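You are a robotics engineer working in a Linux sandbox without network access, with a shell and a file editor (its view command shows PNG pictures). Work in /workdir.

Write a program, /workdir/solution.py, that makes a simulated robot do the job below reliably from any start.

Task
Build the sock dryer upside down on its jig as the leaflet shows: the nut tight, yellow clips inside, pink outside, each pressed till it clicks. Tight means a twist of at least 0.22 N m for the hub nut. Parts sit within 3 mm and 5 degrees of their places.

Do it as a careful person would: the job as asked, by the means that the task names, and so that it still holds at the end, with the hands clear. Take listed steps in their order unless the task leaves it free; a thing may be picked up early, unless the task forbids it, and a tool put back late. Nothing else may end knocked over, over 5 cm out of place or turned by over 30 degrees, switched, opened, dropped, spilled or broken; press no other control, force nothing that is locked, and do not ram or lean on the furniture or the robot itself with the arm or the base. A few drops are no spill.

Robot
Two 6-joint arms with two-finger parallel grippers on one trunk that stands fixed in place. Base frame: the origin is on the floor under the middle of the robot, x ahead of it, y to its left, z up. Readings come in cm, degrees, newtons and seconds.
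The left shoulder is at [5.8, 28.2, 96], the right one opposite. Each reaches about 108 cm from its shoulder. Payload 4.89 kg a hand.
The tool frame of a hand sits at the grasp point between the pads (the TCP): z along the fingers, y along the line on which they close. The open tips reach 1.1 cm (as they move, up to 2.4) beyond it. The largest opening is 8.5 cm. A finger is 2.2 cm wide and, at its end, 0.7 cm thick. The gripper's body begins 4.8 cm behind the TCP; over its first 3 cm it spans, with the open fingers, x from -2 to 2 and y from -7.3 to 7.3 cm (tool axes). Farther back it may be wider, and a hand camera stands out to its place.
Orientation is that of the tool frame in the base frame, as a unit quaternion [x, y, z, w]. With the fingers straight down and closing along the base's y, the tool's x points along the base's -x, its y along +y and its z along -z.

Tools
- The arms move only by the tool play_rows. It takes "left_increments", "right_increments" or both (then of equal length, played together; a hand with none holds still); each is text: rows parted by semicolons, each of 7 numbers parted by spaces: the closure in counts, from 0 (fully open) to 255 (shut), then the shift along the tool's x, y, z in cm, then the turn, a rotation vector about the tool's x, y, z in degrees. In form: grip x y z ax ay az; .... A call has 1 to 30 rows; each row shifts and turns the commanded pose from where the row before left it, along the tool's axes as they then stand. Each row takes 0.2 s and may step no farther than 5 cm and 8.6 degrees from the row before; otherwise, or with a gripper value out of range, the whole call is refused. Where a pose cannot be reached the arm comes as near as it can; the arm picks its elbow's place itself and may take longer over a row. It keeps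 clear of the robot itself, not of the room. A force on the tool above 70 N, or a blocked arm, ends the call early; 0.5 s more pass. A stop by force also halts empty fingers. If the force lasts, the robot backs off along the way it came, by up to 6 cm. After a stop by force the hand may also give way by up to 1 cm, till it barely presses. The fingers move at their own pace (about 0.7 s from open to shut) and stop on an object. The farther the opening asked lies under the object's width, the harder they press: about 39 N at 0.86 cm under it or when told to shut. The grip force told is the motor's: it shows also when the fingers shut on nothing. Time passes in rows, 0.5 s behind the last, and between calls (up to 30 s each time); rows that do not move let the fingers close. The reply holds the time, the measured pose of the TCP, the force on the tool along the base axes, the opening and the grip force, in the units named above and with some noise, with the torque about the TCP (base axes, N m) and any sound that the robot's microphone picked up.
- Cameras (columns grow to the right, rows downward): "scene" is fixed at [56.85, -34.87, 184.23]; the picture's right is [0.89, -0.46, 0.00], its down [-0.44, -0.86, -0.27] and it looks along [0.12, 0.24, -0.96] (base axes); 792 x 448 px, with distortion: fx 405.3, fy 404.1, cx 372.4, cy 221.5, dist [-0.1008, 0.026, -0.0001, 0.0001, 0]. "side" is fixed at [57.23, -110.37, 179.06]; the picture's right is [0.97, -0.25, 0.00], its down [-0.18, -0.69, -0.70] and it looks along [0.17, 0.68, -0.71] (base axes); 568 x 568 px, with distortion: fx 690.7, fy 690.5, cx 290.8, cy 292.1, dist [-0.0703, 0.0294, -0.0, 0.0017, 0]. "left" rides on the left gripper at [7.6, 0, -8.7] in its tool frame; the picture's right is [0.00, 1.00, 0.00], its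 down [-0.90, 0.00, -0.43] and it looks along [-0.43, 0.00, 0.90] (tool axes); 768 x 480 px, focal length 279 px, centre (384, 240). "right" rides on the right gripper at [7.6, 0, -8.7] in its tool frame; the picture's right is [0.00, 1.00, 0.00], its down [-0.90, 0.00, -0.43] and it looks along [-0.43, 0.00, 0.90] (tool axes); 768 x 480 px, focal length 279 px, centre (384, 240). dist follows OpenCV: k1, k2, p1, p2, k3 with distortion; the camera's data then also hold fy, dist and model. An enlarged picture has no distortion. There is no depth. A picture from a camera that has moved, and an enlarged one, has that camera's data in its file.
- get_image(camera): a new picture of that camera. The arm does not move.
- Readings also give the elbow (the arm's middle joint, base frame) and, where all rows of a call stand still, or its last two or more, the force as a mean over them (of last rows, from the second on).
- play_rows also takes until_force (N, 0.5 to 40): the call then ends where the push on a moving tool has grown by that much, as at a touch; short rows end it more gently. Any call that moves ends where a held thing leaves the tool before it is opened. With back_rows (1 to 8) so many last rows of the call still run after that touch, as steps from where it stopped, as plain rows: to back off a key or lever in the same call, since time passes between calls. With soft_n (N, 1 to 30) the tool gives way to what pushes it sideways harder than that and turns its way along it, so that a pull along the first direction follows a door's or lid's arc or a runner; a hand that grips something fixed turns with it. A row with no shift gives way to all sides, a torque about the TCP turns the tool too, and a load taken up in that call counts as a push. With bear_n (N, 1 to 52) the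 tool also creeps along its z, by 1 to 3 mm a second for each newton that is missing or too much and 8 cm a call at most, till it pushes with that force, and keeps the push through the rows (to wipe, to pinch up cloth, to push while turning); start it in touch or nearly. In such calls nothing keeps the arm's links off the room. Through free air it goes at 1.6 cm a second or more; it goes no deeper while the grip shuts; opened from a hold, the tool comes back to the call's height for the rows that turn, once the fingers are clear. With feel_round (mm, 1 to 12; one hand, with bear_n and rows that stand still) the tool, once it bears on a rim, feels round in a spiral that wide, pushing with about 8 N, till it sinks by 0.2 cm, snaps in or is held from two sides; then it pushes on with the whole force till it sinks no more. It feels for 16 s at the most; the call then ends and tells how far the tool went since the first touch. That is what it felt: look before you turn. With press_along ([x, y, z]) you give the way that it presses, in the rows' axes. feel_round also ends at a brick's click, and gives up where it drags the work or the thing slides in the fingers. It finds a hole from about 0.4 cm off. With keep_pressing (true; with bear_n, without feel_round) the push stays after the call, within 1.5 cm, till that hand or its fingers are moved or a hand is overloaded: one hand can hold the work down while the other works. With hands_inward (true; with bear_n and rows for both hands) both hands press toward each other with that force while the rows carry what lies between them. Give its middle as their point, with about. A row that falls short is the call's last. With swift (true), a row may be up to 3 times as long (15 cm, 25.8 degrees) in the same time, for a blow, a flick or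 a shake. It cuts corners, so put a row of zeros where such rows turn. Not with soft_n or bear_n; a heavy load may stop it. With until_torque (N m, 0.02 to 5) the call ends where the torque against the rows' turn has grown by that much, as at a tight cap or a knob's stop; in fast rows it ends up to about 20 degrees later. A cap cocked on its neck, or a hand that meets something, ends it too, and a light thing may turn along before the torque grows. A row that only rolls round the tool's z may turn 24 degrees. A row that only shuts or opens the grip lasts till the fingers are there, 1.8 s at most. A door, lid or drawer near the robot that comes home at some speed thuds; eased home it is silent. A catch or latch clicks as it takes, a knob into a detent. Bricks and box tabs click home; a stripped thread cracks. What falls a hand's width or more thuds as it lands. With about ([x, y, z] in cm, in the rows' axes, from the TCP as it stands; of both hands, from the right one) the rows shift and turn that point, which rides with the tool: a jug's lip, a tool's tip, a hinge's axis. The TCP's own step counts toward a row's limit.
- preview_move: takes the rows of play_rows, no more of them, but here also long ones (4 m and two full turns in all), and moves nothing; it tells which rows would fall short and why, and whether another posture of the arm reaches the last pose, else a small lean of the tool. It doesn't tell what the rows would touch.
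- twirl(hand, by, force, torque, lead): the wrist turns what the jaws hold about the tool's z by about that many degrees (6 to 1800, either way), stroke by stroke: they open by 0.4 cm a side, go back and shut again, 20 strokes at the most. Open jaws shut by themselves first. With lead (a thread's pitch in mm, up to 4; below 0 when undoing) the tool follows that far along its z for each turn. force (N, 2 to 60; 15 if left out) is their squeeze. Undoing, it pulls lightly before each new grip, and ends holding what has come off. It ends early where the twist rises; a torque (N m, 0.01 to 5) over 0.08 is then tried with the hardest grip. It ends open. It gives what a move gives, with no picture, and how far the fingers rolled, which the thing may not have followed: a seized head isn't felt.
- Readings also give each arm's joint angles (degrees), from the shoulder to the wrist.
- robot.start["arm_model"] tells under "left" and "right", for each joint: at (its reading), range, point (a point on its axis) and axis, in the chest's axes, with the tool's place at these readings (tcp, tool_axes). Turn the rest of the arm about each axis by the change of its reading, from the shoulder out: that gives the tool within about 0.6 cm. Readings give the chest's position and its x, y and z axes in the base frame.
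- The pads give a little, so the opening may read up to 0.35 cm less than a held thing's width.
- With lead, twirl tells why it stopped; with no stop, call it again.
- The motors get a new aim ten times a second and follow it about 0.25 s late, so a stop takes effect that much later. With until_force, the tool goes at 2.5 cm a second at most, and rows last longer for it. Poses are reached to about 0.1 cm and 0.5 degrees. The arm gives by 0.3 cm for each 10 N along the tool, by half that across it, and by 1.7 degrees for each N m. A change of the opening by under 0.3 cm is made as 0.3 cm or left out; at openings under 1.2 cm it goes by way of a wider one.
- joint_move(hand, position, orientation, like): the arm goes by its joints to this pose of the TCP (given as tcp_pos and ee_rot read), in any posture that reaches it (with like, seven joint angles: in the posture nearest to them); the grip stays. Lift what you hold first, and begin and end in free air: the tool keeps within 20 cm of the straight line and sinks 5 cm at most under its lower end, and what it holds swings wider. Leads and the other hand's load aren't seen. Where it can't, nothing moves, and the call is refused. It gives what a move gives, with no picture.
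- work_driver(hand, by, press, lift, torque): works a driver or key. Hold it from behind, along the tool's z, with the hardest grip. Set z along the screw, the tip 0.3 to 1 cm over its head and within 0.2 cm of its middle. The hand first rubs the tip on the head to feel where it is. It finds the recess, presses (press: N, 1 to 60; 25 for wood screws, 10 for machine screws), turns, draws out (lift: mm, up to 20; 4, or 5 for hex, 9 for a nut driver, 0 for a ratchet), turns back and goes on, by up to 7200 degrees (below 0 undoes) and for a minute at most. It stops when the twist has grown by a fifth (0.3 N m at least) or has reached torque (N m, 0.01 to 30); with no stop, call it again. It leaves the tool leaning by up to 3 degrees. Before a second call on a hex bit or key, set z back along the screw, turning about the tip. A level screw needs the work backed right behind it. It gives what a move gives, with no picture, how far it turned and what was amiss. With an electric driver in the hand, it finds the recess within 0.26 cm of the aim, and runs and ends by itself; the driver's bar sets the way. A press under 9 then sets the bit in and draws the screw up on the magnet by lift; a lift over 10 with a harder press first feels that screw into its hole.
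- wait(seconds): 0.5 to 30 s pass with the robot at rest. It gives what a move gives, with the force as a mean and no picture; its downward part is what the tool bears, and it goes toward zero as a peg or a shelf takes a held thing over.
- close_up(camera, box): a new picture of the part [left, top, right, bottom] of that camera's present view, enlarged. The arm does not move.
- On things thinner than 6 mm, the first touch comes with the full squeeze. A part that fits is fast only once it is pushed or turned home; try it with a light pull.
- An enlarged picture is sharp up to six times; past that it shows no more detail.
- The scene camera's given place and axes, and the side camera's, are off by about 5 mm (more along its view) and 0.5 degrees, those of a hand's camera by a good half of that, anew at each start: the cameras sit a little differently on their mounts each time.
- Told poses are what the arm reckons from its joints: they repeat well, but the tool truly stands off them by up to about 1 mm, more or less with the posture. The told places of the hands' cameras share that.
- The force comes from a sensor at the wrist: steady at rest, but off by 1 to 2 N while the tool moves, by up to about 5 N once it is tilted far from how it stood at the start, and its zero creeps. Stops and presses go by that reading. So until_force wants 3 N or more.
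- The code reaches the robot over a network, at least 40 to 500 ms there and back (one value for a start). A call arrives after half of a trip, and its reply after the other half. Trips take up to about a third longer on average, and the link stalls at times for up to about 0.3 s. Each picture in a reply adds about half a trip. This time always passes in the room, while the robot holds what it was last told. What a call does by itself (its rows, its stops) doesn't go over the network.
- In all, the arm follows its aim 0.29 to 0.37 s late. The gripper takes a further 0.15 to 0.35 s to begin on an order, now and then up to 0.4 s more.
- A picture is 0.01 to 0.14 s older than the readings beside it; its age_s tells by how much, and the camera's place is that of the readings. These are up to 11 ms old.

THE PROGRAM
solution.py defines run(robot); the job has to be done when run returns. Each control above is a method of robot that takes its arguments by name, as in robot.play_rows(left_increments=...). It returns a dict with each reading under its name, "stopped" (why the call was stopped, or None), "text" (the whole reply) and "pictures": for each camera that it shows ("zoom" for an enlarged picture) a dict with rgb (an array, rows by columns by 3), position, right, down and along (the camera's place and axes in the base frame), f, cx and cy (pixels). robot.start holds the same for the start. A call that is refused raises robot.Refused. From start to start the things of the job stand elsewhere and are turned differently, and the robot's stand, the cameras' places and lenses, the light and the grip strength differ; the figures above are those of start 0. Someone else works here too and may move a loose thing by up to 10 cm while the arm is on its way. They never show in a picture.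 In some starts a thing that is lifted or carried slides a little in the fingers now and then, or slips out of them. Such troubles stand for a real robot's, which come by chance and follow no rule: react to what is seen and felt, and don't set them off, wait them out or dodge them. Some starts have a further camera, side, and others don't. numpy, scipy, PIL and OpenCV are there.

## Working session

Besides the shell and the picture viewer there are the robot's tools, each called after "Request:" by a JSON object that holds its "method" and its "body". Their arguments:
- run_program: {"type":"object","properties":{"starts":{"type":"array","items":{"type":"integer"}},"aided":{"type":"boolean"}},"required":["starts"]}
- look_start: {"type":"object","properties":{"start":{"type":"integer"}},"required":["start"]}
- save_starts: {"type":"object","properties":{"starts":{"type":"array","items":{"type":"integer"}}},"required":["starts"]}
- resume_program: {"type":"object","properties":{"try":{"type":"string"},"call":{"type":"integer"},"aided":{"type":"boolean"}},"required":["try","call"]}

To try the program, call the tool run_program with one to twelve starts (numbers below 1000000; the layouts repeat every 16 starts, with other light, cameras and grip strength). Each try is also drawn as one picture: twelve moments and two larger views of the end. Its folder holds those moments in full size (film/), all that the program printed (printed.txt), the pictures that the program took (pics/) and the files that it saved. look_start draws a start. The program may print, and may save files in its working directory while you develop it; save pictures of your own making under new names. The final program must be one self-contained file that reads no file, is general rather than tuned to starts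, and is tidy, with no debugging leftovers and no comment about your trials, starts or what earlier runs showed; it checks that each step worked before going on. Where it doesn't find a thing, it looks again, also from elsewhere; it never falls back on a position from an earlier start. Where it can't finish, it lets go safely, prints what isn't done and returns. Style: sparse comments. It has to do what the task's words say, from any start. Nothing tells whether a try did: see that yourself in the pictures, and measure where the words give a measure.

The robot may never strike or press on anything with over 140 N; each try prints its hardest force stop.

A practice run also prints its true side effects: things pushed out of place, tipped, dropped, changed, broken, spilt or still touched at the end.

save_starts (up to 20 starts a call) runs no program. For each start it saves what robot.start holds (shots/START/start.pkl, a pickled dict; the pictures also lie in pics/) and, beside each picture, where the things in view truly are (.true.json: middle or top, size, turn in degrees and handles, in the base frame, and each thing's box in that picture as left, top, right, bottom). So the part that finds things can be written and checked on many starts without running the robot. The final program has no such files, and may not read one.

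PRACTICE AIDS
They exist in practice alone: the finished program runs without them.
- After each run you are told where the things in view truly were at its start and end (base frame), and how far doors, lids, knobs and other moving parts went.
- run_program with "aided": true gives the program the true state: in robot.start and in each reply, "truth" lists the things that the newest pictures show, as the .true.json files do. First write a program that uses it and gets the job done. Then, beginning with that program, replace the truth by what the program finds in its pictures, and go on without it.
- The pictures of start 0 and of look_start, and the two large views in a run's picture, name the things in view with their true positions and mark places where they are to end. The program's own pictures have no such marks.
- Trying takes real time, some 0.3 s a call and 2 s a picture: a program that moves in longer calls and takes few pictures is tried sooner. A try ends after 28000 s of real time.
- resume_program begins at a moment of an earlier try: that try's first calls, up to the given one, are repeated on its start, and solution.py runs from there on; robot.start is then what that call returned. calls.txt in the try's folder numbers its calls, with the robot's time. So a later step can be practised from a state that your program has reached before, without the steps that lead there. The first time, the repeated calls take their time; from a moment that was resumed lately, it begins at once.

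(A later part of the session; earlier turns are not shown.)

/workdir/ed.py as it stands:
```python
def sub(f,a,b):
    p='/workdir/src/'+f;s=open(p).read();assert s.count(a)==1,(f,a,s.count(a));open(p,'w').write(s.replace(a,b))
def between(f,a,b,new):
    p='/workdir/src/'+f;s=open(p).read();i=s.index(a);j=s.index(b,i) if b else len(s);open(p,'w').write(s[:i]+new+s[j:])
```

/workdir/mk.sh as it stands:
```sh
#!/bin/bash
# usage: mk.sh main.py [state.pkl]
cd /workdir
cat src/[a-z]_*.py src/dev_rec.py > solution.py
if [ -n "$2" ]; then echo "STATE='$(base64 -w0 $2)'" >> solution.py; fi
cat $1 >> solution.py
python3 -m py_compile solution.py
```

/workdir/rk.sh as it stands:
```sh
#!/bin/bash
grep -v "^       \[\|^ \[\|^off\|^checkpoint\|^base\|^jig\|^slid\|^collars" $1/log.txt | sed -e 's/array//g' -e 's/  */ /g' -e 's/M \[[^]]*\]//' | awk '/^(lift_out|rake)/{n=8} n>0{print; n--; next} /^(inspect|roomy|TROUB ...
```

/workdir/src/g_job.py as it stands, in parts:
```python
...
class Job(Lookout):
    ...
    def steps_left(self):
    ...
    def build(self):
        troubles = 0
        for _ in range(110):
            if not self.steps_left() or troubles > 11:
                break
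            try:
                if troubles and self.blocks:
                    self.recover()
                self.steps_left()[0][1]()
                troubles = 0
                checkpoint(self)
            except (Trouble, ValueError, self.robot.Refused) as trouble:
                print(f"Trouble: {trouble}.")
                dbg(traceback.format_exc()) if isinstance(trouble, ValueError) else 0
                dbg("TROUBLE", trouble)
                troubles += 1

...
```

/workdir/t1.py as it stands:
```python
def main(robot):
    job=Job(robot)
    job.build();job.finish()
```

Request:
{"method": "resume_program", "body": {"try": "042_start12", "call": 1115, "aided": true}}

```text
start 12: the program ran to its end; ended at 3044 s after 225 calls; force stops 0; side effects: none; picture: runs/046_start12/film.png
truly, at the start (base frame, cm): dryer arm middle [68.0, 25.3, 74.7], turned 151.0 degrees; dryer arm middle [68.5, -22.4, 74.7], turned -164.0 degrees; dryer arm middle [97.1, 31.4, 74.7], turned 76.0 degrees; dryer arm middle [96.0, -27.5, 74.7], turned 66.0 degrees; dryer arm middle [67.6, 41.6, 74.7], turned 88.0 degrees; dryer arm middle [97.2, -7.7, 74.7], turned 83.0 degrees; hub nut middle [96.0, 12.1, 75.2], turned -172.0 degrees; yellow sock clip middle [80.0, 38.0, 78.0], turned -90.0 degrees; yellow sock clip middle [80.0, 32.5, 78.0], turned -90.0 degrees; yellow sock clip middle [80.0, 27.0, 78.0], turned -90.0 degrees; yellow sock clip middle [85.6, 38.0, 78.0], turned -90.0 degrees; yellow sock clip middle [85.6, 32.5, 78.0], turned -90.0 degrees; yellow sock clip middle [85.6, 27.0, 78.0], turned -90.0 degrees; pink sock clip middle [80.0, -25.0, 78.0], turned -90.0 degrees; pink sock clip middle [80.0, -30.5, 78.0], turned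 -90.0 degrees; pink sock clip middle [80.0, -36.0, 78.0], turned -90.0 degrees
truly, at the end (base frame, cm): dryer arm middle [85.9, 5.4, 76.3], turned 30.0 degrees; dryer arm middle [77.9, -7.7, 76.3], turned -93.0 degrees; dryer arm middle [85.9, -3.5, 76.3], turned -31.0 degrees; dryer arm middle [70.7, -3.4, 76.3], turned -150.0 degrees; dryer arm middle [70.7, 5.3, 76.3], turned 151.0 degrees; dryer arm middle [78.2, 9.7, 76.3], turned 91.0 degrees; hub nut middle [78.4, 1.0, 78.0], turned 19.0 degrees; yellow sock clip middle [70.4, -3.5, 79.4], turned 30.0 degrees; yellow sock clip middle [77.9, -8.0, 79.4], turned -93.0 degrees; yellow sock clip middle [86.2, 5.6, 79.4], turned -149.0 degrees; yellow sock clip middle [70.4, 5.5, 79.4], turned 151.0 degrees; yellow sock clip middle [78.2, 10.1, 79.4], turned -89.0 degrees; yellow sock clip middle [86.2, -3.7, 79.4], turned -31.0 degrees; pink sock clip middle [91.0, 8.4, 79.4], turned -149.0 degrees; pink sock clip middle [78.1, 15.7, 79.4], turned -89.0 degrees; pink sock clip middle [77.6, -13.6, 79.4], turned 86.0 degrees
Trouble: the pink clip lay awkwardly and must be laid down anew.
Trouble: the pink clip lay awkwardly and must be laid down anew.
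Trouble: the pink clip lay awkwardly and must be laid down anew.
Trouble: the pink clip lay awkwardly and must be laid down anew.
Trouble: the pink clip lay awkwardly and must be laid down anew.
Trouble: no grip for the pink clip.
Trouble: no grip for the pink clip.
Trouble: no grip for the pink clip.
Trouble: the pink clip lay awkwardly and must be laid down anew.
Trouble: the pink clip lay awkwardly and must be laid down anew.
Trouble: the pink clip lay awkwardly and must be laid down anew.
Trouble: the pink clip lay awkwardly and must be laid down anew.
Not done: the pink clips; the last check.
```

```bash
cd /workdir; ./rk.sh runs/046_start12 150 | grep -v "play_ r t.*\[\(39\|40\)" | awk '/^(rake|lift_out)/{c=0} {c++} !/^ #/ || (c>=4 && c<=5)' | head -90
```

```text
plan pink inf left False
roomy -0.102
rake right [1.607 1.915 0. ] 0.0 [[-0.132 -0.895 0.425 0.433]
 #8 play_ r t 2391.8 [82.98, -1.96, 79.4] F [-1.1, -0.2, -0.2]  w 0.0 29.5 {'until_force': 5} 
 #9 play_ r t 2393.7 [84.65, -0.08, 79.33] F [-1.2, 0.4, -1.6]  w 0.0 32.0 {'until_force': 6} 
TROUBLE the pink clip lay awkwardly and must be laid down anew
inspect pink [86.042 -0.934 75.5 ] (([[-0.161, 0.371, -0.915, 90.153],
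plan pink inf left False
roomy 0.059
rake left [ 2.349 -0.855 0. ] 0.0 [[ 0.759 -0.06 -0.648 0.584]
 #29 play_ l t 2454.6 [83.17, 1.28, 78.46] F [2.4, -0.6, 0.5]  w 0.0 32.4 {'until_force': 5} 
 #30 play_ l t 2456.6 [85.51, 0.44, 78.49] F [1.0, 0.5, 0.9]  w 0.0 31.7 {'until_force': 6} 
TROUBLE the pink clip lay awkwardly and must be laid down anew
inspect pink [86.086 -0.993 75.5 ] (([[-0.193, 0.343, -0.919, 90.669],
plan pink inf left False
roomy 0.035
rake left [ 2.165 -1.25 0. ] 0.0 [[ 0.794 -0.17 -0.584 0.22 ]
 #51 play_ l t 2522.7 [84.08, 1.12, 78.41] F [2.3, -0.5, 0.6]  w 0.0 31.8 {'until_force': 5} 
 #52 play_ l t 2524.5 [86.17, 0.0, 78.47] F [1.8, 0.8, 1.5]  w 0.0 31.6 {'until_force': 6} 
TROUBLE the pink clip lay awkwardly and must be laid down anew
inspect pink [86.112 -1.103 75.5 ] (([[-0.353, 0.112, -0.929, 90.987],
plan pink inf left False
roomy -0.371
lift_out right [0. 0. 0.] 2.706 [[ 0.389 -0.918 -0.077 -0.314]
 #72 play_ r t 2585.2 [90.13, -2.37, 79.74] F [-2.2, 0.6, -1.5]  w 2.69 0.2 {'until_force': 5} ["stopped in row 1 (right hand): the force on the tool 
 #73 play_ r t 2586.7 [90.14, -2.38, 79.78] F [-0.4, -0.5, -1.1]  w 0.61 0.0 
TROUBLE the pink clip lay awkwardly and must be laid down anew
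inspect pink [86.283 -1.191 75.5 ] (([[-0.379, -0.028, -0.925, 90.984],
plan pink inf left False
roomy -0.243
rake left [ 2.462 -0.434 0. ] 0.0 [[ 0.832 0.231 0.504 -1.436]
 #93 play_ l t 2649.7 [83.71, 0.16, 79.08] F [2.1, -0.2, 0.9]  w 0.0 32.3 {'until_force': 5} ["stopped in row 1 (left hand): the force on the tool cha
 #94 play_ l t 2651.4 [86.16, -0.28, 79.05] F [2.0, 0.1, -0.2]  w 0.0 32.1 {'until_force': 6} 
TROUBLE the pink clip lay awkwardly and must be laid down anew
inspect pink [86.139 -1.194 75.5 ] (([[-0.374, 0.076, -0.924, 91.006],
plan pink inf left False
roomy -0.4
TROUBLE no grip for the pink clip
inspect pink [86.25 -1.181 75.5 ] (([[-0.363, 0.075, -0.929, 91.006],
plan pink inf left False
roomy -0.4
TROUBLE no grip for the pink clip
inspect pink [86.329 -1.217 75.5 ] (([[-0.333, 0.138, -0.933, 91.014],
plan pink inf left False
roomy -0.4
TROUBLE no grip for the pink clip
inspect pink [86.25 -1.181 75.5 ] (([[-0.379, -0.038, -0.925, 90.991],
plan pink inf left False
roomy -0.257
lift_out left [0. 0. 0.] 2.79 [[-0.424 0.49 0.761 -2.27 ]
 #153 play_ l t 2844.4 [90.61, -2.0, 80.65] F [3.0, 0.3, 0.1]  w 2.79 0.1 
 #154 play_ l t 2846.2 [90.67, -2.0, 78.43] F [2.6, 0.4, 4.4]  w 2.79 0.0 {'until_force': 5} 
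TROUBLE the pink clip lay awkwardly and must be laid down anew
inspect pink [86.573 -1.22 75.5 ] (([[-0.405, 0.083, -0.911, 91.507],
plan pink inf left False
roomy -0.231
lift_out left [0. 0. 0.] 1.705 [[ 0.211 0.974 0.082 -0.419]
 #176 play_ l t 2907.2 [85.22, -0.26, 78.98] F [2.3, -0.2, 1.7]  w 1.67 0.0 {'until_force': 5} ["stopped in row 1 (left hand): the force on the tool c
 #177 play_ l t 2908.7 [85.22, -0.26, 78.97] F [2.4, 0.5, 0.5]  w 0.0 31.9 
TROUBLE the pink clip lay awkwardly and must be laid down anew
inspect pink [86.562 -1.231 75.5 ] (([[-0.41 , 0.068, -0.909, 91.506],
plan pink inf left False
roomy -0.25
lift_out left [0. 0. 0.] 1.73 [[-0.21 -0.972 0.104 -0.476]
 #197 play_ l t 2966.7 [85.18, -0.25, 78.96] F [2.0, 0.9, 1.8]  w 1.67 0.0 {'until_force': 5} ["stopped in row 1 (left hand): the force on the tool ch
 #198 play_ l t 2968.2 [85.18, -0.25, 78.96] F [2.1, 0.3, 0.1]  w 0.0 32.2 
TROUBLE the pink clip lay awkwardly and must be laid down anew
inspect pink [86.573 -1.22 75.5 ] (([[-0.406, 0.072, -0.911, 91.463],
plan pink inf left False
roomy -0.352
rake left [4.924 0.868 0. ] 3.5 [[ 0.793 0.558 0.243 -1.359]
 #218 play_ l t 3029.2 [86.29, 0.17, 78.71] F [2.9, 0.9, 1.0]  w 3.47 0.3 {'until_force': 5} ["stopped in row 1 (left hand): the force on the tool cha
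 #219 play_ l t 3032.2 [91.11, 1.11, 78.72] F [3.0, 0.7, -0.4]  w 3.47 0.0 {'until_force': 6} 
TROUBLE the pink clip lay awkwardly and must be laid down anew
```

```bash
cd /workdir; cat > /tmp/e.py <<'EOF'
from ed import *
sub('g_job.py','''        for _ in range(110):
            if not self.steps_left() or troubles > 11:''','''        for _ in range(150):
            if not self.steps_left() or troubles > 19:''')
EOF
PYTHONPATH=. python3 /tmp/e.py; ./mk.sh t1.py; cat sm.sh
```

```text
#!/bin/bash
# summary of runs
for d in "$@"; do echo "== $d: $(tail -1 $d/printed.txt | cut -c1-100) snaps $(grep -c 'heard: snap' $d/log.txt | awk '{print $1/2}') grip $(grep -m1 -A3 '^held' $d/log.txt | grep -o 'w 1[.0-9]* [.0-9]*' | head -1)"
grep "TROUBLE\|Error\|^tight\|left the tool" $d/log.txt | cut -c1-130
echo "stirs: $(grep '^stir' $d/log.txt | awk '{print $2}' | sort | uniq -c | tr -s ' \n' ' ') press: $(grep '^pressed' $d/log.txt | sed 's/\].*//' | awk '{printf "%d ", $NF}')"
echo "dryer checks: $(grep -c ^dryer $d/log.txt); last $(grep ^dryer $d/log.txt | tail -1 | sed "s/\].*//") $(grep ^misses $d/log.txt | tail -1)"
done
```

Request:
{"method": "run_program", "body": {"starts": [36,37,38,39,40,41,42,59,60,61,62,63]}}

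```text
start 36: the program ran to its end; ended at 993 s after 489 calls; force stops 0; side effects: none; picture: runs/047_start36/film.png
truly, at the start (base frame, cm): dryer arm middle [70.2, 23.4, 74.7], turned 69.0 degrees; dryer arm middle [64.2, -24.6, 74.7], turned -71.0 degrees; dryer arm middle [93.5, 43.3, 74.7], turned -8.0 degrees; dryer arm middle [83.5, -17.9, 74.7], turned -159.0 degrees; dryer arm middle [73.3, 39.7, 74.7], turned 74.0 degrees; dryer arm middle [68.5, -42.5, 74.7], turned 95.0 degrees; hub nut middle [106.8, 34.5, 75.2], turned -164.0 degrees; yellow sock clip middle [80.0, 38.0, 78.0], turned -90.0 degrees; yellow sock clip middle [80.0, 32.5, 78.0], turned -90.0 degrees; yellow sock clip middle [80.0, 27.0, 78.0], turned -90.0 degrees; yellow sock clip middle [85.6, 38.0, 78.0], turned -90.0 degrees; yellow sock clip middle [85.6, 32.5, 78.0], turned -90.0 degrees; yellow sock clip middle [85.6, 27.0, 78.0], turned -90.0 degrees; pink sock clip middle [80.0, -25.0, 78.0], turned -90.0 degrees; pink sock clip middle [80.0, -30.5, 78.0], turned -90.0 degrees; pink sock clip middle [80.0, -36.0, 78.0], turned -90.0 degrees
truly, at the end (base frame, cm): dryer arm middle [70.7, -3.5, 76.3], turned -149.0 degrees; dryer arm middle [78.3, -7.8, 76.3], turned -90.0 degrees; dryer arm middle [85.9, -3.4, 76.3], turned -30.0 degrees; dryer arm middle [78.2, 9.8, 76.3], turned 90.0 degrees; dryer arm middle [85.9, 5.5, 76.3], turned 31.0 degrees; dryer arm middle [70.6, 5.3, 76.3], turned 151.0 degrees; hub nut middle [78.3, 1.0, 78.0], turned 128.0 degrees; yellow sock clip middle [70.3, 5.5, 79.4], turned 151.0 degrees; yellow sock clip middle [78.2, 10.1, 79.4], turned -90.0 degrees; yellow sock clip middle [86.2, -3.5, 79.4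], turned 150.0 degrees; yellow sock clip middle [70.4, -3.6, 79.4], turned 31.0 degrees; yellow sock clip middle [78.3, -8.1, 79.4], turned 91.0 degrees; yellow sock clip middle [86.2, 5.7, 79.4], turned -149.0 degrees; pink sock clip middle [91.0, 8.6, 79.4], turned -150.0 degrees; pink sock clip middle [78.2, 15.7, 79.4], turned -90.0 degrees; pink sock clip middle [65.4, 8.2, 79.4], turned -29.0 degrees
The dryer is built.

start 37: the program ran to its end; ended at 985 s after 478 calls; force stops 0; side effects: none; picture: runs/047_start37/film.png
truly, at the start (base frame, cm): dryer arm middle [71.7, 7.8, 74.7], turned 54.0 degrees; dryer arm middle [111.1, -32.5, 74.7], turned -1.0 degrees; dryer arm middle [77.2, 23.6, 74.7], turned -59.0 degrees; dryer arm middle [68.6, -27.3, 74.7], turned -95.0 degrees; dryer arm middle [74.8, 38.3, 74.7], turned -49.0 degrees; dryer arm middle [74.9, -53.0, 74.7], turned 175.0 degrees; hub nut middle [96.7, 10.2, 75.2], turned -98.0 degrees; yellow sock clip middle [85.0, 28.0, 78.0], turned -90.0 degrees; yellow sock clip middle [85.0, 22.5, 78.0], turned -90.0 degrees; yellow sock clip middle [85.0, 17.0, 78.0], turned -90.0 degrees; yellow sock clip middle [90.6, 28.0, 78.0], turned -90.0 degrees; yellow sock clip middle [90.6, 22.5, 78.0], turned -90.0 degrees; yellow sock clip middle [90.6, 17.0, 78.0], turned -90.0 degrees; pink sock clip middle [85.0, -35.0, 78.0], turned -90.0 degrees; pink sock clip middle [85.0, -40.5, 78.0], turned -90.0 degrees; pink sock clip middle [85.0, -46.0, 78.0], turned -90.0 degrees
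truly, at the end (base frame, cm): dryer arm middle [75.6, -4.7, 76.3], turned 150.0 degrees; dryer arm middle [83.3, -0.2, 76.3], turned 89.0 degrees; dryer arm middle [90.8, -13.5, 76.3], turned -30.0 degrees; dryer arm middle [75.6, -13.4, 76.3], turned -150.0 degrees; dryer arm middle [90.9, -4.6, 76.3], turned 30.0 degrees; dryer arm middle [83.2, -17.8, 76.3], turned -90.0 degrees; hub nut middle [83.2, -9.0, 78.0], turned 163.0 degrees; yellow sock clip middle [75.3, -13.6, 79.4], turned 29.0 degrees; yellow sock clip middle [83.3, 0.1, 79.4], turned -90.0 degrees; yellow sock clip middle [91.1, -4.5, 79.4], turned -150.0 degrees; yellow sock clip middle [75.4, -4.5, 79.4], turned 150.0 degrees; yellow sock clip middle [83.2, -18.1, 79.4], turned 90.0 degrees; yellow sock clip middle [91.1, -13.6, 79.4], turned -30.0 degrees; pink sock clip middle [96.0, -16.4, 79.4], turned 150.0 degrees; pink sock clip middle [83.3, -23.7, 79.4], turned 90.0 degrees; pink sock clip middle [70.5, -16.3, 79.4], turned 30.0 degrees
The dryer is built.

start 38: the program ran to its end; ended at 1292 s after 581 calls; force stops 0; side effects: none; picture: runs/047_start38/film.png
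truly, at the start (base frame, cm): dryer arm middle [101.5, 32.4, 74.7], turned 69.0 degrees; dryer arm middle [64.3, -32.5, 74.7], turned -109.0 degrees; dryer arm middle [64.7, 33.1, 74.7], turned 66.0 degrees; dryer arm middle [73.3, -25.7, 74.7], turned 80.0 degrees; dryer arm middle [72.2, 31.3, 74.7], turned 80.0 degrees; dryer arm middle [60.2, -1.6, 74.7], turned 95.0 degrees; hub nut middle [95.0, 17.7, 75.2], turned -129.0 degrees; yellow sock clip middle [80.0, 38.0, 78.0], turned -90.0 degrees; yellow sock clip middle [80.0, 32.5, 78.0], turned -90.0 degrees; yellow sock clip middle [80.0, 27.0, 78.0], turned -90.0 degrees; yellow sock clip middle [85.6, 38.0, 78.0], turned -90.0 degrees; yellow sock clip middle [85.6, 32.5, 78.0], turned -90.0 degrees; yellow sock clip middle [85.6, 27.0, 78.0], turned -90.0 degrees; pink sock clip middle [80.0, -25.0, 78.0], turned -90.0 degrees; pink sock clip middle [80.0, -30.5, 78.0], turned -90.0 degrees; pink sock clip middle [80.0, -36.0, 78.0], turned -90.0 degrees
truly, at the end (base frame, cm): dryer arm middle [86.0, -3.4, 76.3], turned -29.0 degrees; dryer arm middle [70.7, -3.5, 76.3], turned -150.0 degrees; dryer arm middle [70.7, 5.2, 76.3], turned 151.0 degrees; dryer arm middle [78.2, 9.7, 76.3], turned 90.0 degrees; dryer arm middle [85.8, 5.4, 76.3], turned 30.0 degrees; dryer arm middle [78.4, -7.9, 76.3], turned -89.0 degrees; hub nut middle [78.3, 0.9, 78.0], turned 82.0 degrees; yellow sock clip middle [70.4, 5.4, 79.4], turned -29.0 degrees; yellow sock clip middle [78.2, 10.1, 79.4], turned -91.0 degrees; yellow sock clip middle [86.2, -3.5, 79.4], turned 151.0 degrees; yellow sock clip middle [70.4, -3.7, 79.4], turned 31.0 degrees; yellow sock clip middle [78.4, -8.2, 79.4], turned 91.0 degrees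; yellow sock clip middle [86.1, 5.5, 79.4], turned -151.0 degrees; pink sock clip middle [91.1, -6.3, 79.4], turned 151.0 degrees; pink sock clip middle [78.1, 15.7, 79.4], turned -89.0 degrees; pink sock clip middle [65.5, 8.1, 79.4], turned -30.0 degrees
Trouble: the arm didn't come up.
The dryer is built.

start 39: the program ran to its end; ended at 1340 s after 584 calls; force stops 0; side effects: none; picture: runs/047_start39/film.png
truly, at the start (base frame, cm): dryer arm middle [66.4, 31.0, 74.7], turned 76.0 degrees; dryer arm middle [73.5, -27.3, 74.7], turned 80.0 degrees; dryer arm middle [59.9, 33.2, 74.7], turned -90.0 degrees; dryer arm middle [92.1, -24.2, 74.7], turned -100.0 degrees; dryer arm middle [66.2, 17.1, 74.7], turned -150.0 degrees; dryer arm middle [65.7, -28.0, 74.7], turned -69.0 degrees; hub nut middle [82.0, 47.2, 75.2], turned -93.0 degrees; yellow sock clip middle [80.0, 38.0, 78.0], turned -90.0 degrees; yellow sock clip middle [80.0, 32.5, 78.0], turned -90.0 degrees; yellow sock clip middle [80.0, 27.0, 78.0], turned -90.0 degrees; yellow sock clip middle [85.6, 38.0, 78.0], turned -90.0 degrees; yellow sock clip middle [85.6, 32.5, 78.0], turned -90.0 degrees; yellow sock clip middle [85.6, 27.0, 78.0], turned -90.0 degrees; pink sock clip middle [80.0, -25.0, 78.0], turned -90.0 degrees; pink sock clip middle [80.0, -30.5, 78.0], turned -90.0 degrees; pink sock clip middle [80.0, -36.0, 78.0], turned -90.0 degrees
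truly, at the end (base frame, cm): dryer arm middle [85.9, -3.3, 76.3], turned -29.0 degrees; dryer arm middle [78.4, -7.8, 76.3], turned -90.0 degrees; dryer arm middle [70.7, -3.5, 76.3], turned -150.0 degrees; dryer arm middle [78.2, 9.7, 76.3], turned 90.0 degrees; dryer arm middle [85.9, 5.4, 76.3], turned 30.0 degrees; dryer arm middle [70.6, 5.3, 76.3], turned 150.0 degrees; hub nut middle [78.3, 1.0, 78.0], turned 20.0 degrees; yellow sock clip middle [70.4, 5.5, 79.4], turned -30.0 degrees; yellow sock clip middle [78.2, 10.0, 79.4], turned -90.0 degrees; yellow sock clip middle [86.2, -3.5, 79.4], turned 151.0 degrees; yellow sock clip middle [70.4, -3.7, 79.4], turned 29.0 degrees; yellow sock clip middle [78.4, -8.2, 79.4], turned 91.0 degrees; yellow sock clip middle [86.2, 5.6, 79.4], turned -149.0 degrees; pink sock clip middle [91.0, 8.4, 79.4], turned -149.0 degrees; pink sock clip middle [78.1, 15.6, 79.4], turned 91.0 degrees; pink sock clip middle [65.5, 8.3, 79.4], turned -30.0 degrees
Trouble: the arm isn't where it was.
Trouble: the hub nut isn't in the hand as it should be.
Trouble: the hub nut isn't in the hand as it should be.
The dryer is built.

start 40: the program ran to its end; ended at 1592 s after 680 calls; force stops 0; side effects: none; picture: runs/047_start40/film.png
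truly, at the start (base frame, cm): dryer arm middle [67.0, 26.6, 74.7], turned 100.0 degrees; dryer arm middle [71.3, -32.8, 74.7], turned -95.0 degrees; dryer arm middle [70.4, 13.6, 74.7], turned -155.0 degrees; dryer arm middle [65.9, -18.9, 74.7], turned 103.0 degrees; dryer arm middle [76.0, 37.9, 74.7], turned 110.0 degrees; dryer arm middle [100.0, -26.9, 74.7], turned -114.0 degrees; hub nut middle [109.2, 22.6, 75.2], turned 23.0 degrees; yellow sock clip middle [85.0, 33.0, 78.0], turned -90.0 degrees; yellow sock clip middle [85.0, 27.5, 78.0], turned -90.0 degrees; yellow sock clip middle [85.0, 22.0, 78.0], turned -90.0 degrees; yellow sock clip middle [90.6, 33.0, 78.0], turned -90.0 degrees; yellow sock clip middle [90.6, 27.5, 78.0], turned -90.0 degrees; yellow sock clip middle [90.6, 22.0, 78.0], turned -90.0 degrees; pink sock clip middle [85.0, -30.0, 78.0], turned -90.0 degrees; pink sock clip middle [85.0, -35.5, 78.0], turned -90.0 degrees; pink sock clip middle [85.0, -41.0, 78.0], turned -90.0 degrees
truly, at the end (base frame, cm): dryer arm middle [75.6, 0.3, 76.3], turned 151.0 degrees; dryer arm middle [75.7, -8.4, 76.3], turned -150.0 degrees; dryer arm middle [90.8, 0.5, 76.3], turned 31.0 degrees; dryer arm middle [83.2, -12.8, 76.3], turned -90.0 degrees; dryer arm middle [90.9, -8.3, 76.3], turned -29.0 degrees; dryer arm middle [83.3, 4.8, 76.3], turned 90.0 degrees; hub nut middle [83.3, -3.9, 78.0], turned 13.0 degrees; yellow sock clip middle [75.4, -8.5, 79.4], turned 30.0 degrees; yellow sock clip middle [83.3, 5.1, 79.4], turned -90.0 degrees; yellow sock clip middle [91.1, 0.7, 79.4], turned -149.0 degrees; yellow sock clip middle [75.3, 0.5, 79.4], turned 151.0 degrees; yellow sock clip middle [83.2, -13.1, 79.4], turned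 89.0 degrees; yellow sock clip middle [91.2, -8.5, 79.4], turned 151.0 degrees; pink sock clip middle [95.9, 3.6, 79.4], turned -149.0 degrees; pink sock clip middle [83.3, 10.7, 79.4], turned -90.0 degrees; pink sock clip middle [70.4, 3.2, 79.4], turned -29.0 degrees
Trouble: the arm slipped out.
Trouble: the arm isn't where it was.
Trouble: the arm slipped out.
Trouble: the yellow clip slipped out.
The dryer is built.

start 41: the program ran to its end; ended at 1181 s after 573 calls; force stops 0; side effects: none; picture: runs/047_start41/film.png
truly, at the start (base frame, cm): dryer arm middle [85.7, 6.6, 74.7], turned 165.0 degrees; dryer arm middle [72.0, -44.8, 74.7], turned 13.0 degrees; dryer arm middle [107.2, 17.1, 74.7], turned 17.0 degrees; dryer arm middle [80.4, -33.2, 74.7], turned 5.0 degrees; dryer arm middle [79.1, 26.8, 74.7], turned -92.0 degrees; dryer arm middle [103.1, -49.1, 74.7], turned 69.0 degrees; hub nut middle [95.8, -30.0, 75.2], turned -97.0 degrees; yellow sock clip middle [85.0, 23.0, 78.0], turned -90.0 degrees; yellow sock clip middle [85.0, 17.5, 78.0], turned -90.0 degrees; yellow sock clip middle [85.0, 12.0, 78.0], turned -90.0 degrees; yellow sock clip middle [90.6, 23.0, 78.0], turned -90.0 degrees; yellow sock clip middle [90.6, 17.5, 78.0], turned -90.0 degrees; yellow sock clip middle [90.6, 12.0, 78.0], turned -90.0 degrees; pink sock clip middle [85.0, -40.0, 78.0], turned -90.0 degrees; pink sock clip middle [85.0, -45.5, 78.0], turned -90.0 degrees; pink sock clip middle [85.0, -51.0, 78.0], turned -90.0 degrees
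truly, at the end (base frame, cm): dryer arm middle [90.8, -18.4, 76.3], turned -30.0 degrees; dryer arm middle [75.6, -18.3, 76.3], turned -150.0 degrees; dryer arm middle [90.8, -9.6, 76.3], turned 30.0 degrees; dryer arm middle [83.2, -22.8, 76.3], turned -90.0 degrees; dryer arm middle [83.3, -5.1, 76.3], turned 90.0 degrees; dryer arm middle [75.7, -9.5, 76.3], turned 149.0 degrees; hub nut middle [83.3, -13.9, 78.0], turned -101.0 degrees; yellow sock clip middle [75.3, -18.5, 79.4], turned -149.0 degrees; yellow sock clip middle [91.1, -18.6, 79.4], turned 151.0 degrees; yellow sock clip middle [91.1, -9.4, 79.4], turned -150.0 degrees; yellow sock clip middle [75.4, -9.3, 79.4], turned 150.0 degrees; yellow sock clip middle [83.3, -4.8, 79.4], turned 90.0 degrees; yellow sock clip middle [83.2, -23.1, 79.4], turned 89.0 degrees; pink sock clip middle [96.0, -21.4, 79.4], turned 150.0 degrees; pink sock clip middle [83.1, -28.7, 79.4], turned 89.0 degrees; pink sock clip middle [70.5, -21.3, 79.4], turned 30.0 degrees
Trouble: the hub nut isn't in the hand as it should be.
The dryer is built.

start 42: the program ran to its end; ended at 1186 s after 589 calls; force stops 0; side effects: none; picture: runs/047_start42/film.png
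truly, at the start (base frame, cm): dryer arm middle [66.9, 12.9, 74.7], turned 83.0 degrees; dryer arm middle [71.9, -39.5, 74.7], turned 96.0 degrees; dryer arm middle [71.0, 20.7, 74.7], turned 88.0 degrees; dryer arm middle [70.6, -24.8, 74.7], turned -18.0 degrees; dryer arm middle [99.6, 11.3, 74.7], turned 3.0 degrees; dryer arm middle [102.6, -53.9, 74.7], turned 0.0 degrees; hub nut middle [78.3, 22.0, 75.2], turned -88.0 degrees; yellow sock clip middle [85.0, 28.0, 78.0], turned -90.0 degrees; yellow sock clip middle [85.0, 22.5, 78.0], turned -90.0 degrees; yellow sock clip middle [85.0, 17.0, 78.0], turned -90.0 degrees; yellow sock clip middle [90.6, 28.0, 78.0], turned -90.0 degrees; yellow sock clip middle [90.6, 22.5, 78.0], turned -90.0 degrees; yellow sock clip middle [90.6, 17.0, 78.0], turned -90.0 degrees; pink sock clip middle [85.0, -35.0, 78.0], turned -90.0 degrees; pink sock clip middle [85.0, -40.5, 78.0], turned -90.0 degrees; pink sock clip middle [85.0, -46.0, 78.0], turned -90.0 degrees
truly, at the end (base frame, cm): dryer arm middle [83.2, -0.3, 76.3], turned 90.0 degrees; dryer arm middle [83.3, -17.8, 76.3], turned -90.0 degrees; dryer arm middle [90.9, -13.4, 76.3], turned -30.0 degrees; dryer arm middle [75.6, -13.4, 76.3], turned -150.0 degrees; dryer arm middle [90.9, -4.7, 76.3], turned 30.0 degrees; dryer arm middle [75.7, -4.5, 76.3], turned 149.0 degrees; hub nut middle [83.2, -9.0, 78.0], turned 25.0 degrees; yellow sock clip middle [75.4, -4.4, 79.4], turned 148.0 degrees; yellow sock clip middle [83.3, -18.2, 79.4], turned -91.0 degrees; yellow sock clip middle [91.2, -4.5, 79.4], turned 30.0 degrees; yellow sock clip middle [75.3, -13.6, 79.4], turned 29.0 degrees; yellow sock clip middle [83.2, 0.0, 79.4], turned -90.0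 degrees; yellow sock clip middle [91.1, -13.6, 79.4], turned -30.0 degrees; pink sock clip middle [96.0, -16.4, 79.4], turned 149.0 degrees; pink sock clip middle [83.3, -23.8, 79.4], turned 89.0 degrees; pink sock clip middle [70.4, -16.3, 79.4], turned 30.0 degrees
Trouble: the arm slipped out.
Trouble: the yellow clip slipped out.
Trouble: the yellow clip isn't where it was.
The dryer is built.

start 59: the program ran to its end; ended at 1005 s after 482 calls; force stops 0; side effects: none; picture: runs/047_start59/film.png
truly, at the start (base frame, cm): dryer arm middle [63.8, 25.7, 74.7], turned -108.0 degrees; dryer arm middle [74.3, -25.2, 74.7], turned 9.0 degrees; dryer arm middle [72.5, 12.5, 74.7], turned -155.0 degrees; dryer arm middle [66.8, -35.7, 74.7], turned -175.0 degrees; dryer arm middle [60.3, 3.5, 74.7], turned 89.0 degrees; dryer arm middle [69.6, -50.6, 74.7], turned -26.0 degrees; hub nut middle [72.5, 27.3, 75.2], turned 171.0 degrees; yellow sock clip middle [80.0, 33.0, 78.0], turned -90.0 degrees; yellow sock clip middle [80.0, 27.5, 78.0], turned -90.0 degrees; yellow sock clip middle [80.0, 22.0, 78.0], turned -90.0 degrees; yellow sock clip middle [85.6, 33.0, 78.0], turned -90.0 degrees; yellow sock clip middle [85.6, 27.5, 78.0], turned -90.0 degrees; yellow sock clip middle [85.6, 22.0, 78.0], turned -90.0 degrees; pink sock clip middle [80.0, -30.0, 78.0], turned -90.0 degrees; pink sock clip middle [80.0, -35.5, 78.0], turned -90.0 degrees; pink sock clip middle [80.0, -41.0, 78.0], turned -90.0 degrees
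truly, at the end (base frame, cm): dryer arm middle [85.8, 0.4, 76.3], turned 31.0 degrees; dryer arm middle [70.7, 0.5, 76.3], turned 149.0 degrees; dryer arm middle [85.8, -8.4, 76.3], turned -30.0 degrees; dryer arm middle [70.6, -8.3, 76.3], turned -151.0 degrees; dryer arm middle [78.3, 4.8, 76.3], turned 89.0 degrees; dryer arm middle [78.2, -12.8, 76.3], turned -90.0 degrees; hub nut middle [78.2, -4.0, 78.0], turned 140.0 degrees; yellow sock clip middle [70.4, 0.6, 79.4], turned 149.0 degrees; yellow sock clip middle [78.2, -13.1, 79.4], turned 90.0 degrees; yellow sock clip middle [86.0, -8.6, 79.4], turned 149.0 degrees; yellow sock clip middle [70.3, -8.5, 79.4], turned 29.0 degrees; yellow sock clip middle [78.3, 5.1, 79.4], turned -90.0 degrees; yellow sock clip middle [86.1, 0.6, 79.4], turned -150.0 degrees; pink sock clip middle [90.9, 3.4, 79.4], turned -149.0 degrees; pink sock clip middle [78.3, -18.7, 79.4], turned 91.0 degrees; pink sock clip middle [65.4, -11.3, 79.4], turned 30.0 degrees
The dryer is built.

start 60: the program ran to its end; ended at 1063 s after 511 calls; force stops 0; side effects: none; picture: runs/047_start60/film.png
truly, at the start (base frame, cm): dryer arm middle [68.0, 25.3, 74.7], turned 151.0 degrees; dryer arm middle [68.5, -22.4, 74.7], turned -164.0 degrees; dryer arm middle [97.1, 31.4, 74.7], turned 76.0 degrees; dryer arm middle [96.0, -27.5, 74.7], turned 66.0 degrees; dryer arm middle [67.6, 41.6, 74.7], turned 88.0 degrees; dryer arm middle [97.2, -7.7, 74.7], turned 83.0 degrees; hub nut middle [96.0, 12.1, 75.2], turned -172.0 degrees; yellow sock clip middle [80.0, 38.0, 78.0], turned -90.0 degrees; yellow sock clip middle [80.0, 32.5, 78.0], turned -90.0 degrees; yellow sock clip middle [80.0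, 27.0, 78.0], turned -90.0 degrees; yellow sock clip middle [85.6, 38.0, 78.0], turned -90.0 degrees; yellow sock clip middle [85.6, 32.5, 78.0], turned -90.0 degrees; yellow sock clip middle [85.6, 27.0, 78.0], turned -90.0 degrees; pink sock clip middle [80.0, -25.0, 78.0], turned -90.0 degrees; pink sock clip middle [80.0, -30.5, 78.0], turned -90.0 degrees; pink sock clip middle [80.0, -36.0, 78.0], turned -90.0 degrees
truly, at the end (base frame, cm): dryer arm middle [85.9, 5.4, 76.3], turned 31.0 degrees; dryer arm middle [78.3, -7.8, 76.3], turned -91.0 degrees; dryer arm middle [85.9, -3.5, 76.3], turned -30.0 degrees; dryer arm middle [78.3, 9.7, 76.3], turned 91.0 degrees; dryer arm middle [70.8, -3.5, 76.3], turned -150.0 degrees; dryer arm middle [70.7, 5.3, 76.3], turned 150.0 degrees; hub nut middle [78.3, 1.0, 78.0], turned -35.0 degrees; yellow sock clip middle [70.5, -3.7, 79.4], turned 30.0 degrees; yellow sock clip middle [78.3, -8.1, 79.4], turned 90.0 degrees; yellow sock clip middle [86.2, -3.6, 79.4], turned 150.0 degrees; yellow sock clip middle [70.5, 5.5, 79.4], turned 150.0 degrees; yellow sock clip middle [78.3, 10.1, 79.4], turned -89.0 degrees; yellow sock clip middle [86.2, 5.6, 79.4], turned 31.0 degrees; pink sock clip middle [91.0, -6.4, 79.4], turned 150.0 degrees; pink sock clip middle [78.3, -13.7, 79.4], turned 89.0 degrees; pink sock clip middle [65.7, -6.5, 79.4], turned -150.0 degrees
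Trouble: the hub nut isn't where it was.
The dryer is built.

start 61: the program ran to its end; ended at 1224 s after 563 calls; force stops 0; side effects: none; picture: runs/047_start61/film.png
truly, at the start (base frame, cm): dryer arm middle [68.4, 17.0, 74.7], turned 173.0 degrees; dryer arm middle [73.1, -52.5, 74.7], turned -118.0 degrees; dryer arm middle [90.8, 9.5, 74.7], turned -19.0 degrees; dryer arm middle [58.9, -5.2, 74.7], turned 98.0 degrees; dryer arm middle [69.6, 27.9, 74.7], turned 72.0 degrees; dryer arm middle [97.9, -31.1, 74.7], turned 24.0 degrees; hub nut middle [85.8, 42.1, 75.2], turned 159.0 degrees; yellow sock clip middle [80.0, 33.0, 78.0], turned -90.0 degrees; yellow sock clip middle [80.0, 27.5, 78.0], turned -90.0 degrees; yellow sock clip middle [80.0, 22.0, 78.0], turned -90.0 degrees; yellow sock clip middle [85.6, 33.0, 78.0], turned -90.0 degrees; yellow sock clip middle [85.6, 27.5, 78.0], turned -90.0 degrees; yellow sock clip middle [85.6, 22.0, 78.0], turned -90.0 degrees; pink sock clip middle [80.0, -30.0, 78.0], turned -90.0 degrees; pink sock clip middle [80.0, -35.5, 78.0], turned -90.0 degrees; pink sock clip middle [80.0, -41.0, 78.0], turned -90.0 degrees
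truly, at the end (base frame, cm): dryer arm middle [78.3, 4.7, 76.3], turned 90.0 degrees; dryer arm middle [78.2, -12.8, 76.3], turned -90.0 degrees; dryer arm middle [85.9, -8.4, 76.3], turned -29.0 degrees; dryer arm middle [70.7, -8.4, 76.3], turned -150.0 degrees; dryer arm middle [85.9, 0.3, 76.3], turned 30.0 degrees; dryer arm middle [70.7, 0.4, 76.3], turned 150.0 degrees; hub nut middle [78.2, -4.0, 78.0], turned 118.0 degrees; yellow sock clip middle [70.4, 0.6, 79.4], turned 149.0 degrees; yellow sock clip middle [78.3, 5.1, 79.4], turned -90.0 degrees; yellow sock clip middle [86.2, -8.5, 79.4], turned 151.0 degrees; yellow sock clip middle [70.4, -8.5, 79.4], turned 30.0 degrees; yellow sock clip middle [78.2, -13.2, 79.4], turned 90.0 degrees; yellow sock clip middle [86.2, 0.5, 79.4], turned 29.0 degrees; pink sock clip middle [91.1, -11.3, 79.4], turned 150.0 degrees; pink sock clip middle [78.2, -18.8, 79.4], turned 90.0 degrees; pink sock clip middle [65.5, -11.4, 79.4], turned 30.0 degrees
The dryer is built.

start 62: the program ran to its end; ended at 1237 s after 597 calls; force stops 0; side effects: none; picture: runs/047_start62/film.png
truly, at the start (base frame, cm): dryer arm middle [61.3, 12.8, 74.7], turned 75.0 degrees; dryer arm middle [92.6, -37.5, 74.7], turned -65.0 degrees; dryer arm middle [72.7, 19.0, 74.7], turned -76.0 degrees; dryer arm middle [66.8, -36.9, 74.7], turned 1.0 degrees; dryer arm middle [99.0, 36.0, 74.7], turned 42.0 degrees; dryer arm middle [66.6, -58.4, 74.7], turned -72.0 degrees; hub nut middle [95.5, 16.3, 75.2], turned 1.0 degrees; yellow sock clip middle [80.0, 28.0, 78.0], turned -90.0 degrees; yellow sock clip middle [80.0, 22.5, 78.0], turned -90.0 degrees; yellow sock clip middle [80.0, 17.0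, 78.0], turned -90.0 degrees; yellow sock clip middle [85.6, 28.0, 78.0], turned -90.0 degrees; yellow sock clip middle [85.6, 22.5, 78.0], turned -90.0 degrees; yellow sock clip middle [85.6, 17.0, 78.0], turned -90.0 degrees; pink sock clip middle [80.0, -35.0, 78.0], turned -90.0 degrees; pink sock clip middle [80.0, -40.5, 78.0], turned -90.0 degrees; pink sock clip middle [80.0, -46.0, 78.0], turned -90.0 degrees
truly, at the end (base frame, cm): dryer arm middle [78.4, -0.2, 76.3], turned 89.0 degrees; dryer arm middle [85.8, -13.4, 76.3], turned -30.0 degrees; dryer arm middle [70.7, -4.5, 76.3], turned 150.0 degrees; dryer arm middle [78.1, -17.7, 76.3], turned -90.0 degrees; dryer arm middle [85.9, -4.6, 76.3], turned 30.0 degrees; dryer arm middle [70.7, -13.3, 76.3], turned -150.0 degrees; hub nut middle [78.3, -8.9, 78.0], turned 60.0 degrees; yellow sock clip middle [70.4, -4.3, 79.4], turned 150.0 degrees; yellow sock clip middle [78.4, 0.1, 79.4], turned -90.0 degrees; yellow sock clip middle [86.1, -13.5, 79.4], turned 149.0 degrees; yellow sock clip middle [70.4, -13.4, 79.4], turned 31.0 degrees; yellow sock clip middle [78.1, -18.0, 79.4], turned 90.0 degrees; yellow sock clip middle [86.2, -4.5, 79.4], turned 29.0 degrees; pink sock clip middle [90.9, -16.4, 79.4], turned 150.0 degrees; pink sock clip middle [78.5, 5.7, 79.4], turned -91.0 degrees; pink sock clip middle [65.5, -1.5, 79.4], turned -31.0 degrees
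The dryer is built.

start 63: the program ran to its end; ended at 939 s after 463 calls; force stops 0; side effects: none; picture: runs/047_start63/film.png
truly, at the start (base frame, cm): dryer arm middle [70.2, 8.7, 74.7], turned -131.0 degrees; dryer arm middle [70.4, -29.9, 74.7], turned -71.0 degrees; dryer arm middle [73.7, 35.5, 74.7], turned 13.0 degrees; dryer arm middle [100.7, -27.1, 74.7], turned 89.0 degrees; dryer arm middle [77.0, 24.3, 74.7], turned -85.0 degrees; dryer arm middle [71.6, -47.0, 74.7], turned 21.0 degrees; hub nut middle [84.0, 45.5, 75.2], turned -4.0 degrees; yellow sock clip middle [85.0, 33.0, 78.0], turned -90.0 degrees; yellow sock clip middle [85.0, 27.5, 78.0], turned -90.0 degrees; yellow sock clip middle [85.0, 22.0, 78.0], turned -90.0 degrees; yellow sock clip middle [90.6, 33.0, 78.0], turned -90.0 degrees; yellow sock clip middle [90.6, 27.5, 78.0], turned -90.0 degrees; yellow sock clip middle [90.6, 22.0, 78.0], turned -90.0 degrees; pink sock clip middle [85.0, -30.0, 78.0], turned -90.0 degrees; pink sock clip middle [85.0, -35.5, 78.0], turned -90.0 degrees; pink sock clip middle [85.0, -41.0, 78.0], turned -90.0 degrees
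truly, at the end (base frame, cm): dryer arm middle [75.7, -8.4, 76.3], turned -150.0 degrees; dryer arm middle [83.4, -12.8, 76.3], turned -90.0 degrees; dryer arm middle [90.9, 0.5, 76.3], turned 31.0 degrees; dryer arm middle [83.3, 4.8, 76.3], turned 91.0 degrees; dryer arm middle [90.9, -8.4, 76.3], turned -30.0 degrees; dryer arm middle [75.7, 0.3, 76.3], turned 151.0 degrees; hub nut middle [83.4, -4.0, 78.0], turned -42.0 degrees; yellow sock clip middle [75.4, 0.5, 79.4], turned -29.0 degrees; yellow sock clip middle [83.3, 5.1, 79.4], turned -87.0 degrees; yellow sock clip middle [91.2, -8.6, 79.4], turned 150.0 degrees; yellow sock clip middle [75.5, -8.6, 79.4], turned 29.0 degrees; yellow sock clip middle [83.4, -13.1, 79.4], turned 89.0 degrees; yellow sock clip middle [91.2, 0.7, 79.4], turned 32.0 degrees; pink sock clip middle [96.1, -11.4, 79.4], turned 150.0 degrees; pink sock clip middle [83.3, -18.7, 79.4], turned 91.0 degrees; pink sock clip middle [70.6, -11.3, 79.4], turned 31.0 degrees
The dryer is built.
```

```bash
cd /workdir; ./sm.sh runs/047_start* | cut -c1-200
```

```text
== runs/047_start36: The dryer is built. snaps 12 grip w 1.39 37.0
tight 0.47
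stirs:  11 0.07 5 0.13 2 0.2 1 0.3  press: 28 22 18 29 24 30 16 15 18 27 25 20 
dryer checks: 6; last dryer [-0.016 -0.013  0.147  0.71   0.358  0.688  0.392 -0.216  0.081 misses [ 0.189  0.132  0.208  0.127 -0.025  0.036]
== runs/047_start37: The dryer is built. snaps 12 grip w 1.4 41.6
tight 0.41
stirs:  12 0.07 2 0.13  press: 17 19 15 19 21 14 18 15 15 27 25 16 
dryer checks: 6; last dryer [-0.074 -0.044 -0.099 -0.084 -0.911  0.213 -0.09   0.091 -0.124 misses [-0.045 -0.151  0.096 -0.044 -0.08  -0.128]
== runs/047_start38: The dryer is built. snaps 12 grip w 1.41 42.6
   #48 play_ r t 94.2 [65.09, -30.36, 78.12] F [0.5, -0.8, -0.2] M [0.11, 0.07, 0.0] w 0.0 34.6  ['stopped in row 2 (right hand): 
TROUBLE the arm didn't come up
tight 0.5
stirs:  6 0.07 2 0.13 1 0.2  press: 18 26 15 24 26 16 13 17 20 13 22 31 
dryer checks: 15; last dryer [-0.001 -0.084  0.641 -0.4   -0.184 -0.259 -0.232 -0.127 -0.04  misses [0.006 0.127 0.183 0.187 0.137 0.083]
== runs/047_start39: The dryer is built. snaps 12 grip w 1.4 41.5
TROUBLE the arm isn't where it was
TROUBLE the hub nut isn't in the hand as it should be
TROUBLE the hub nut isn't in the hand as it should be
tight 0.56
stirs:  11 0.07 2 0.13 1 0.2  press: 15 18 23 16 26 24 18 26 15 17 16 30 
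dryer checks: 11; last dryer [-0.01  -0.065  0.649 -0.296 -0.03  -0.929 -0.394 -0.143  0.268 misses [0.052 0.172 0.026 0.133 0.126 0.165]
== runs/047_start40: The dryer is built. snaps 12 grip 
   #31 play_ r t 73.0 [73.64, -12.46, 80.74] F [0.2, 0.0, 0.7] M [0.0, -0.01, -0.01] w 0.0 34.9  ['stopped in row 22 (right hand):
TROUBLE the arm slipped out
TROUBLE the arm isn't where it was
   #178 play_ r t 397.6 [94.1, -18.27, 84.03] F [0.3, 0.0, 1.0] M [-0.04, 0.06, -0.04] w 0.0 34.8  ['stopped in row 13 (right hand
TROUBLE the arm slipped out
tight 0.47
   #413 play_ l t 1034.2 [83.48, 6.87, 85.25] F [0.0, -0.3, 0.3] M [0.04, 0.0, -0.04] w 0.0 35.0  ['stopped in row 8 (left hand): 
TROUBLE the yellow clip slipped out
stirs:  12 0.07 4 0.13  press: 15 22 26 18 23 19 16 21 15 17 29 26 
dryer checks: 9; last dryer [-0.002  0.025  0.094  0.899 -0.301  0.97  -0.031 -0.531  0.121 misses [ 0.243 -0.039  0.216 -0.005 -0.094  0.071]
== runs/047_start41: The dryer is built. snaps 12 grip w 1.41 38.2
TROUBLE the hub nut isn't in the hand as it should be
tight 0.76
stirs:  13 0.07 4 0.13 2 0.2 1 0.3  press: 18 22 21 21 26 30 28 24 28 18 23 12 
dryer checks: 11; last dryer [-0.043  0.077 -0.775  0.718  0.359  0.333  0.756  0.47   0.482 misses [ 0.045 -0.079 -0.173 -0.123 -0.141 -0.05 ]
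== runs/047_start42: The dryer is built. snaps 12 grip 
   #31 play_ r t 59.3 [71.17, -20.51, 80.79] F [-0.1, -0.3, -0.3] M [0.04, -0.02, 0.0] w 0.0 26.7  ['stopped in row 8 (right hand)
TROUBLE the arm slipped out
tight 0.46
   #266 play_ l t 619.5 [86.11, 12.97, 83.89] F [0.2, 0.5, 0.2] M [-0.11, -0.05, 0.01] w 0.0 29.9  ['stopped in row 4 (left hand):
TROUBLE the yellow clip slipped out
TROUBLE the yellow clip isn't where it was
stirs:  16 0.07 4 0.13 1 0.2 1 0.3  press: 28 22 19 21 24 20 19 30 15 26 19 18 
dryer checks: 9; last dryer [-0.066  0.017 -0.343 -0.021  0.845 -0.437  0.061  0.489  0.258 misses [-0.045  0.162 -0.166 -0.123 -0.048 -0.051]
== runs/047_start59: The dryer is built. snaps 12 grip w 1.4 43.9
tight 0.64
stirs:  5 0.07  press: 27 20 23 29 14 18 27 21 15 27 25 16 
dryer checks: 8; last dryer [-0.032  0.038 -0.564  0.741  0.255 -0.337 -0.112  0.95   0.021 misses [ 0.065 -0.058 -0.236 -0.219  0.029 -0.124]
== runs/047_start60: The dryer is built. snaps 12 grip w 1.41 47.8
TROUBLE the hub nut isn't where it was
tight 0.53
stirs:  12 0.07 4 0.13 1 0.2  press: 23 27 31 13 28 30 24 29 18 18 22 30 
dryer checks: 7; last dryer [ 0.083 -0.07   0.056  0.647  0.258  0.143  0.463 -0.651 -0.601 misses [ 0.054 -0.012  0.065  0.217 -0.045 -0.135]
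== runs/047_start61: The dryer is built. snaps 12 grip w 1.4 37.3
tight 0.56
stirs:  9 0.07  press: 21 17 22 23 17 20 20 15 24 18 13 19 
dryer checks: 16; last dryer [-0.039  0.021 -0.507  0.063  0.705  0.297  0.574  0.525  1.054 misses [-0.08   0.062 -0.065 -0.043 -0.055  0.098]
== runs/047_start62: The dryer is built. snaps 12 grip w 1.4 42.7
tight 0.55
stirs:  8 0.07 1 0.13  press: 20 20 29 23 14 20 13 18 16 19 23 15 
dryer checks: 18; last dryer [-0.05   0.09  -1.13   0.867  0.518  0.78   1.048  0.676  0.801 misses [-0.001 -0.129 -0.174 -0.166 -0.194 -0.065]
== runs/047_start63: The dryer is built. snaps 12 grip w 1.41 45.5
tight 0.55
stirs:  11 0.07 4 0.13  press: 20 16 21 25 30 23 28 17 23 24 32 25 
dryer checks: 4; last dryer [ 0.135 -0.028  0.354  0.748  0.405  0.671 -0.478 -0.647 -0.927 misses [ 0.163  0.045  0.194  0.079  0.085 -0.067]
```

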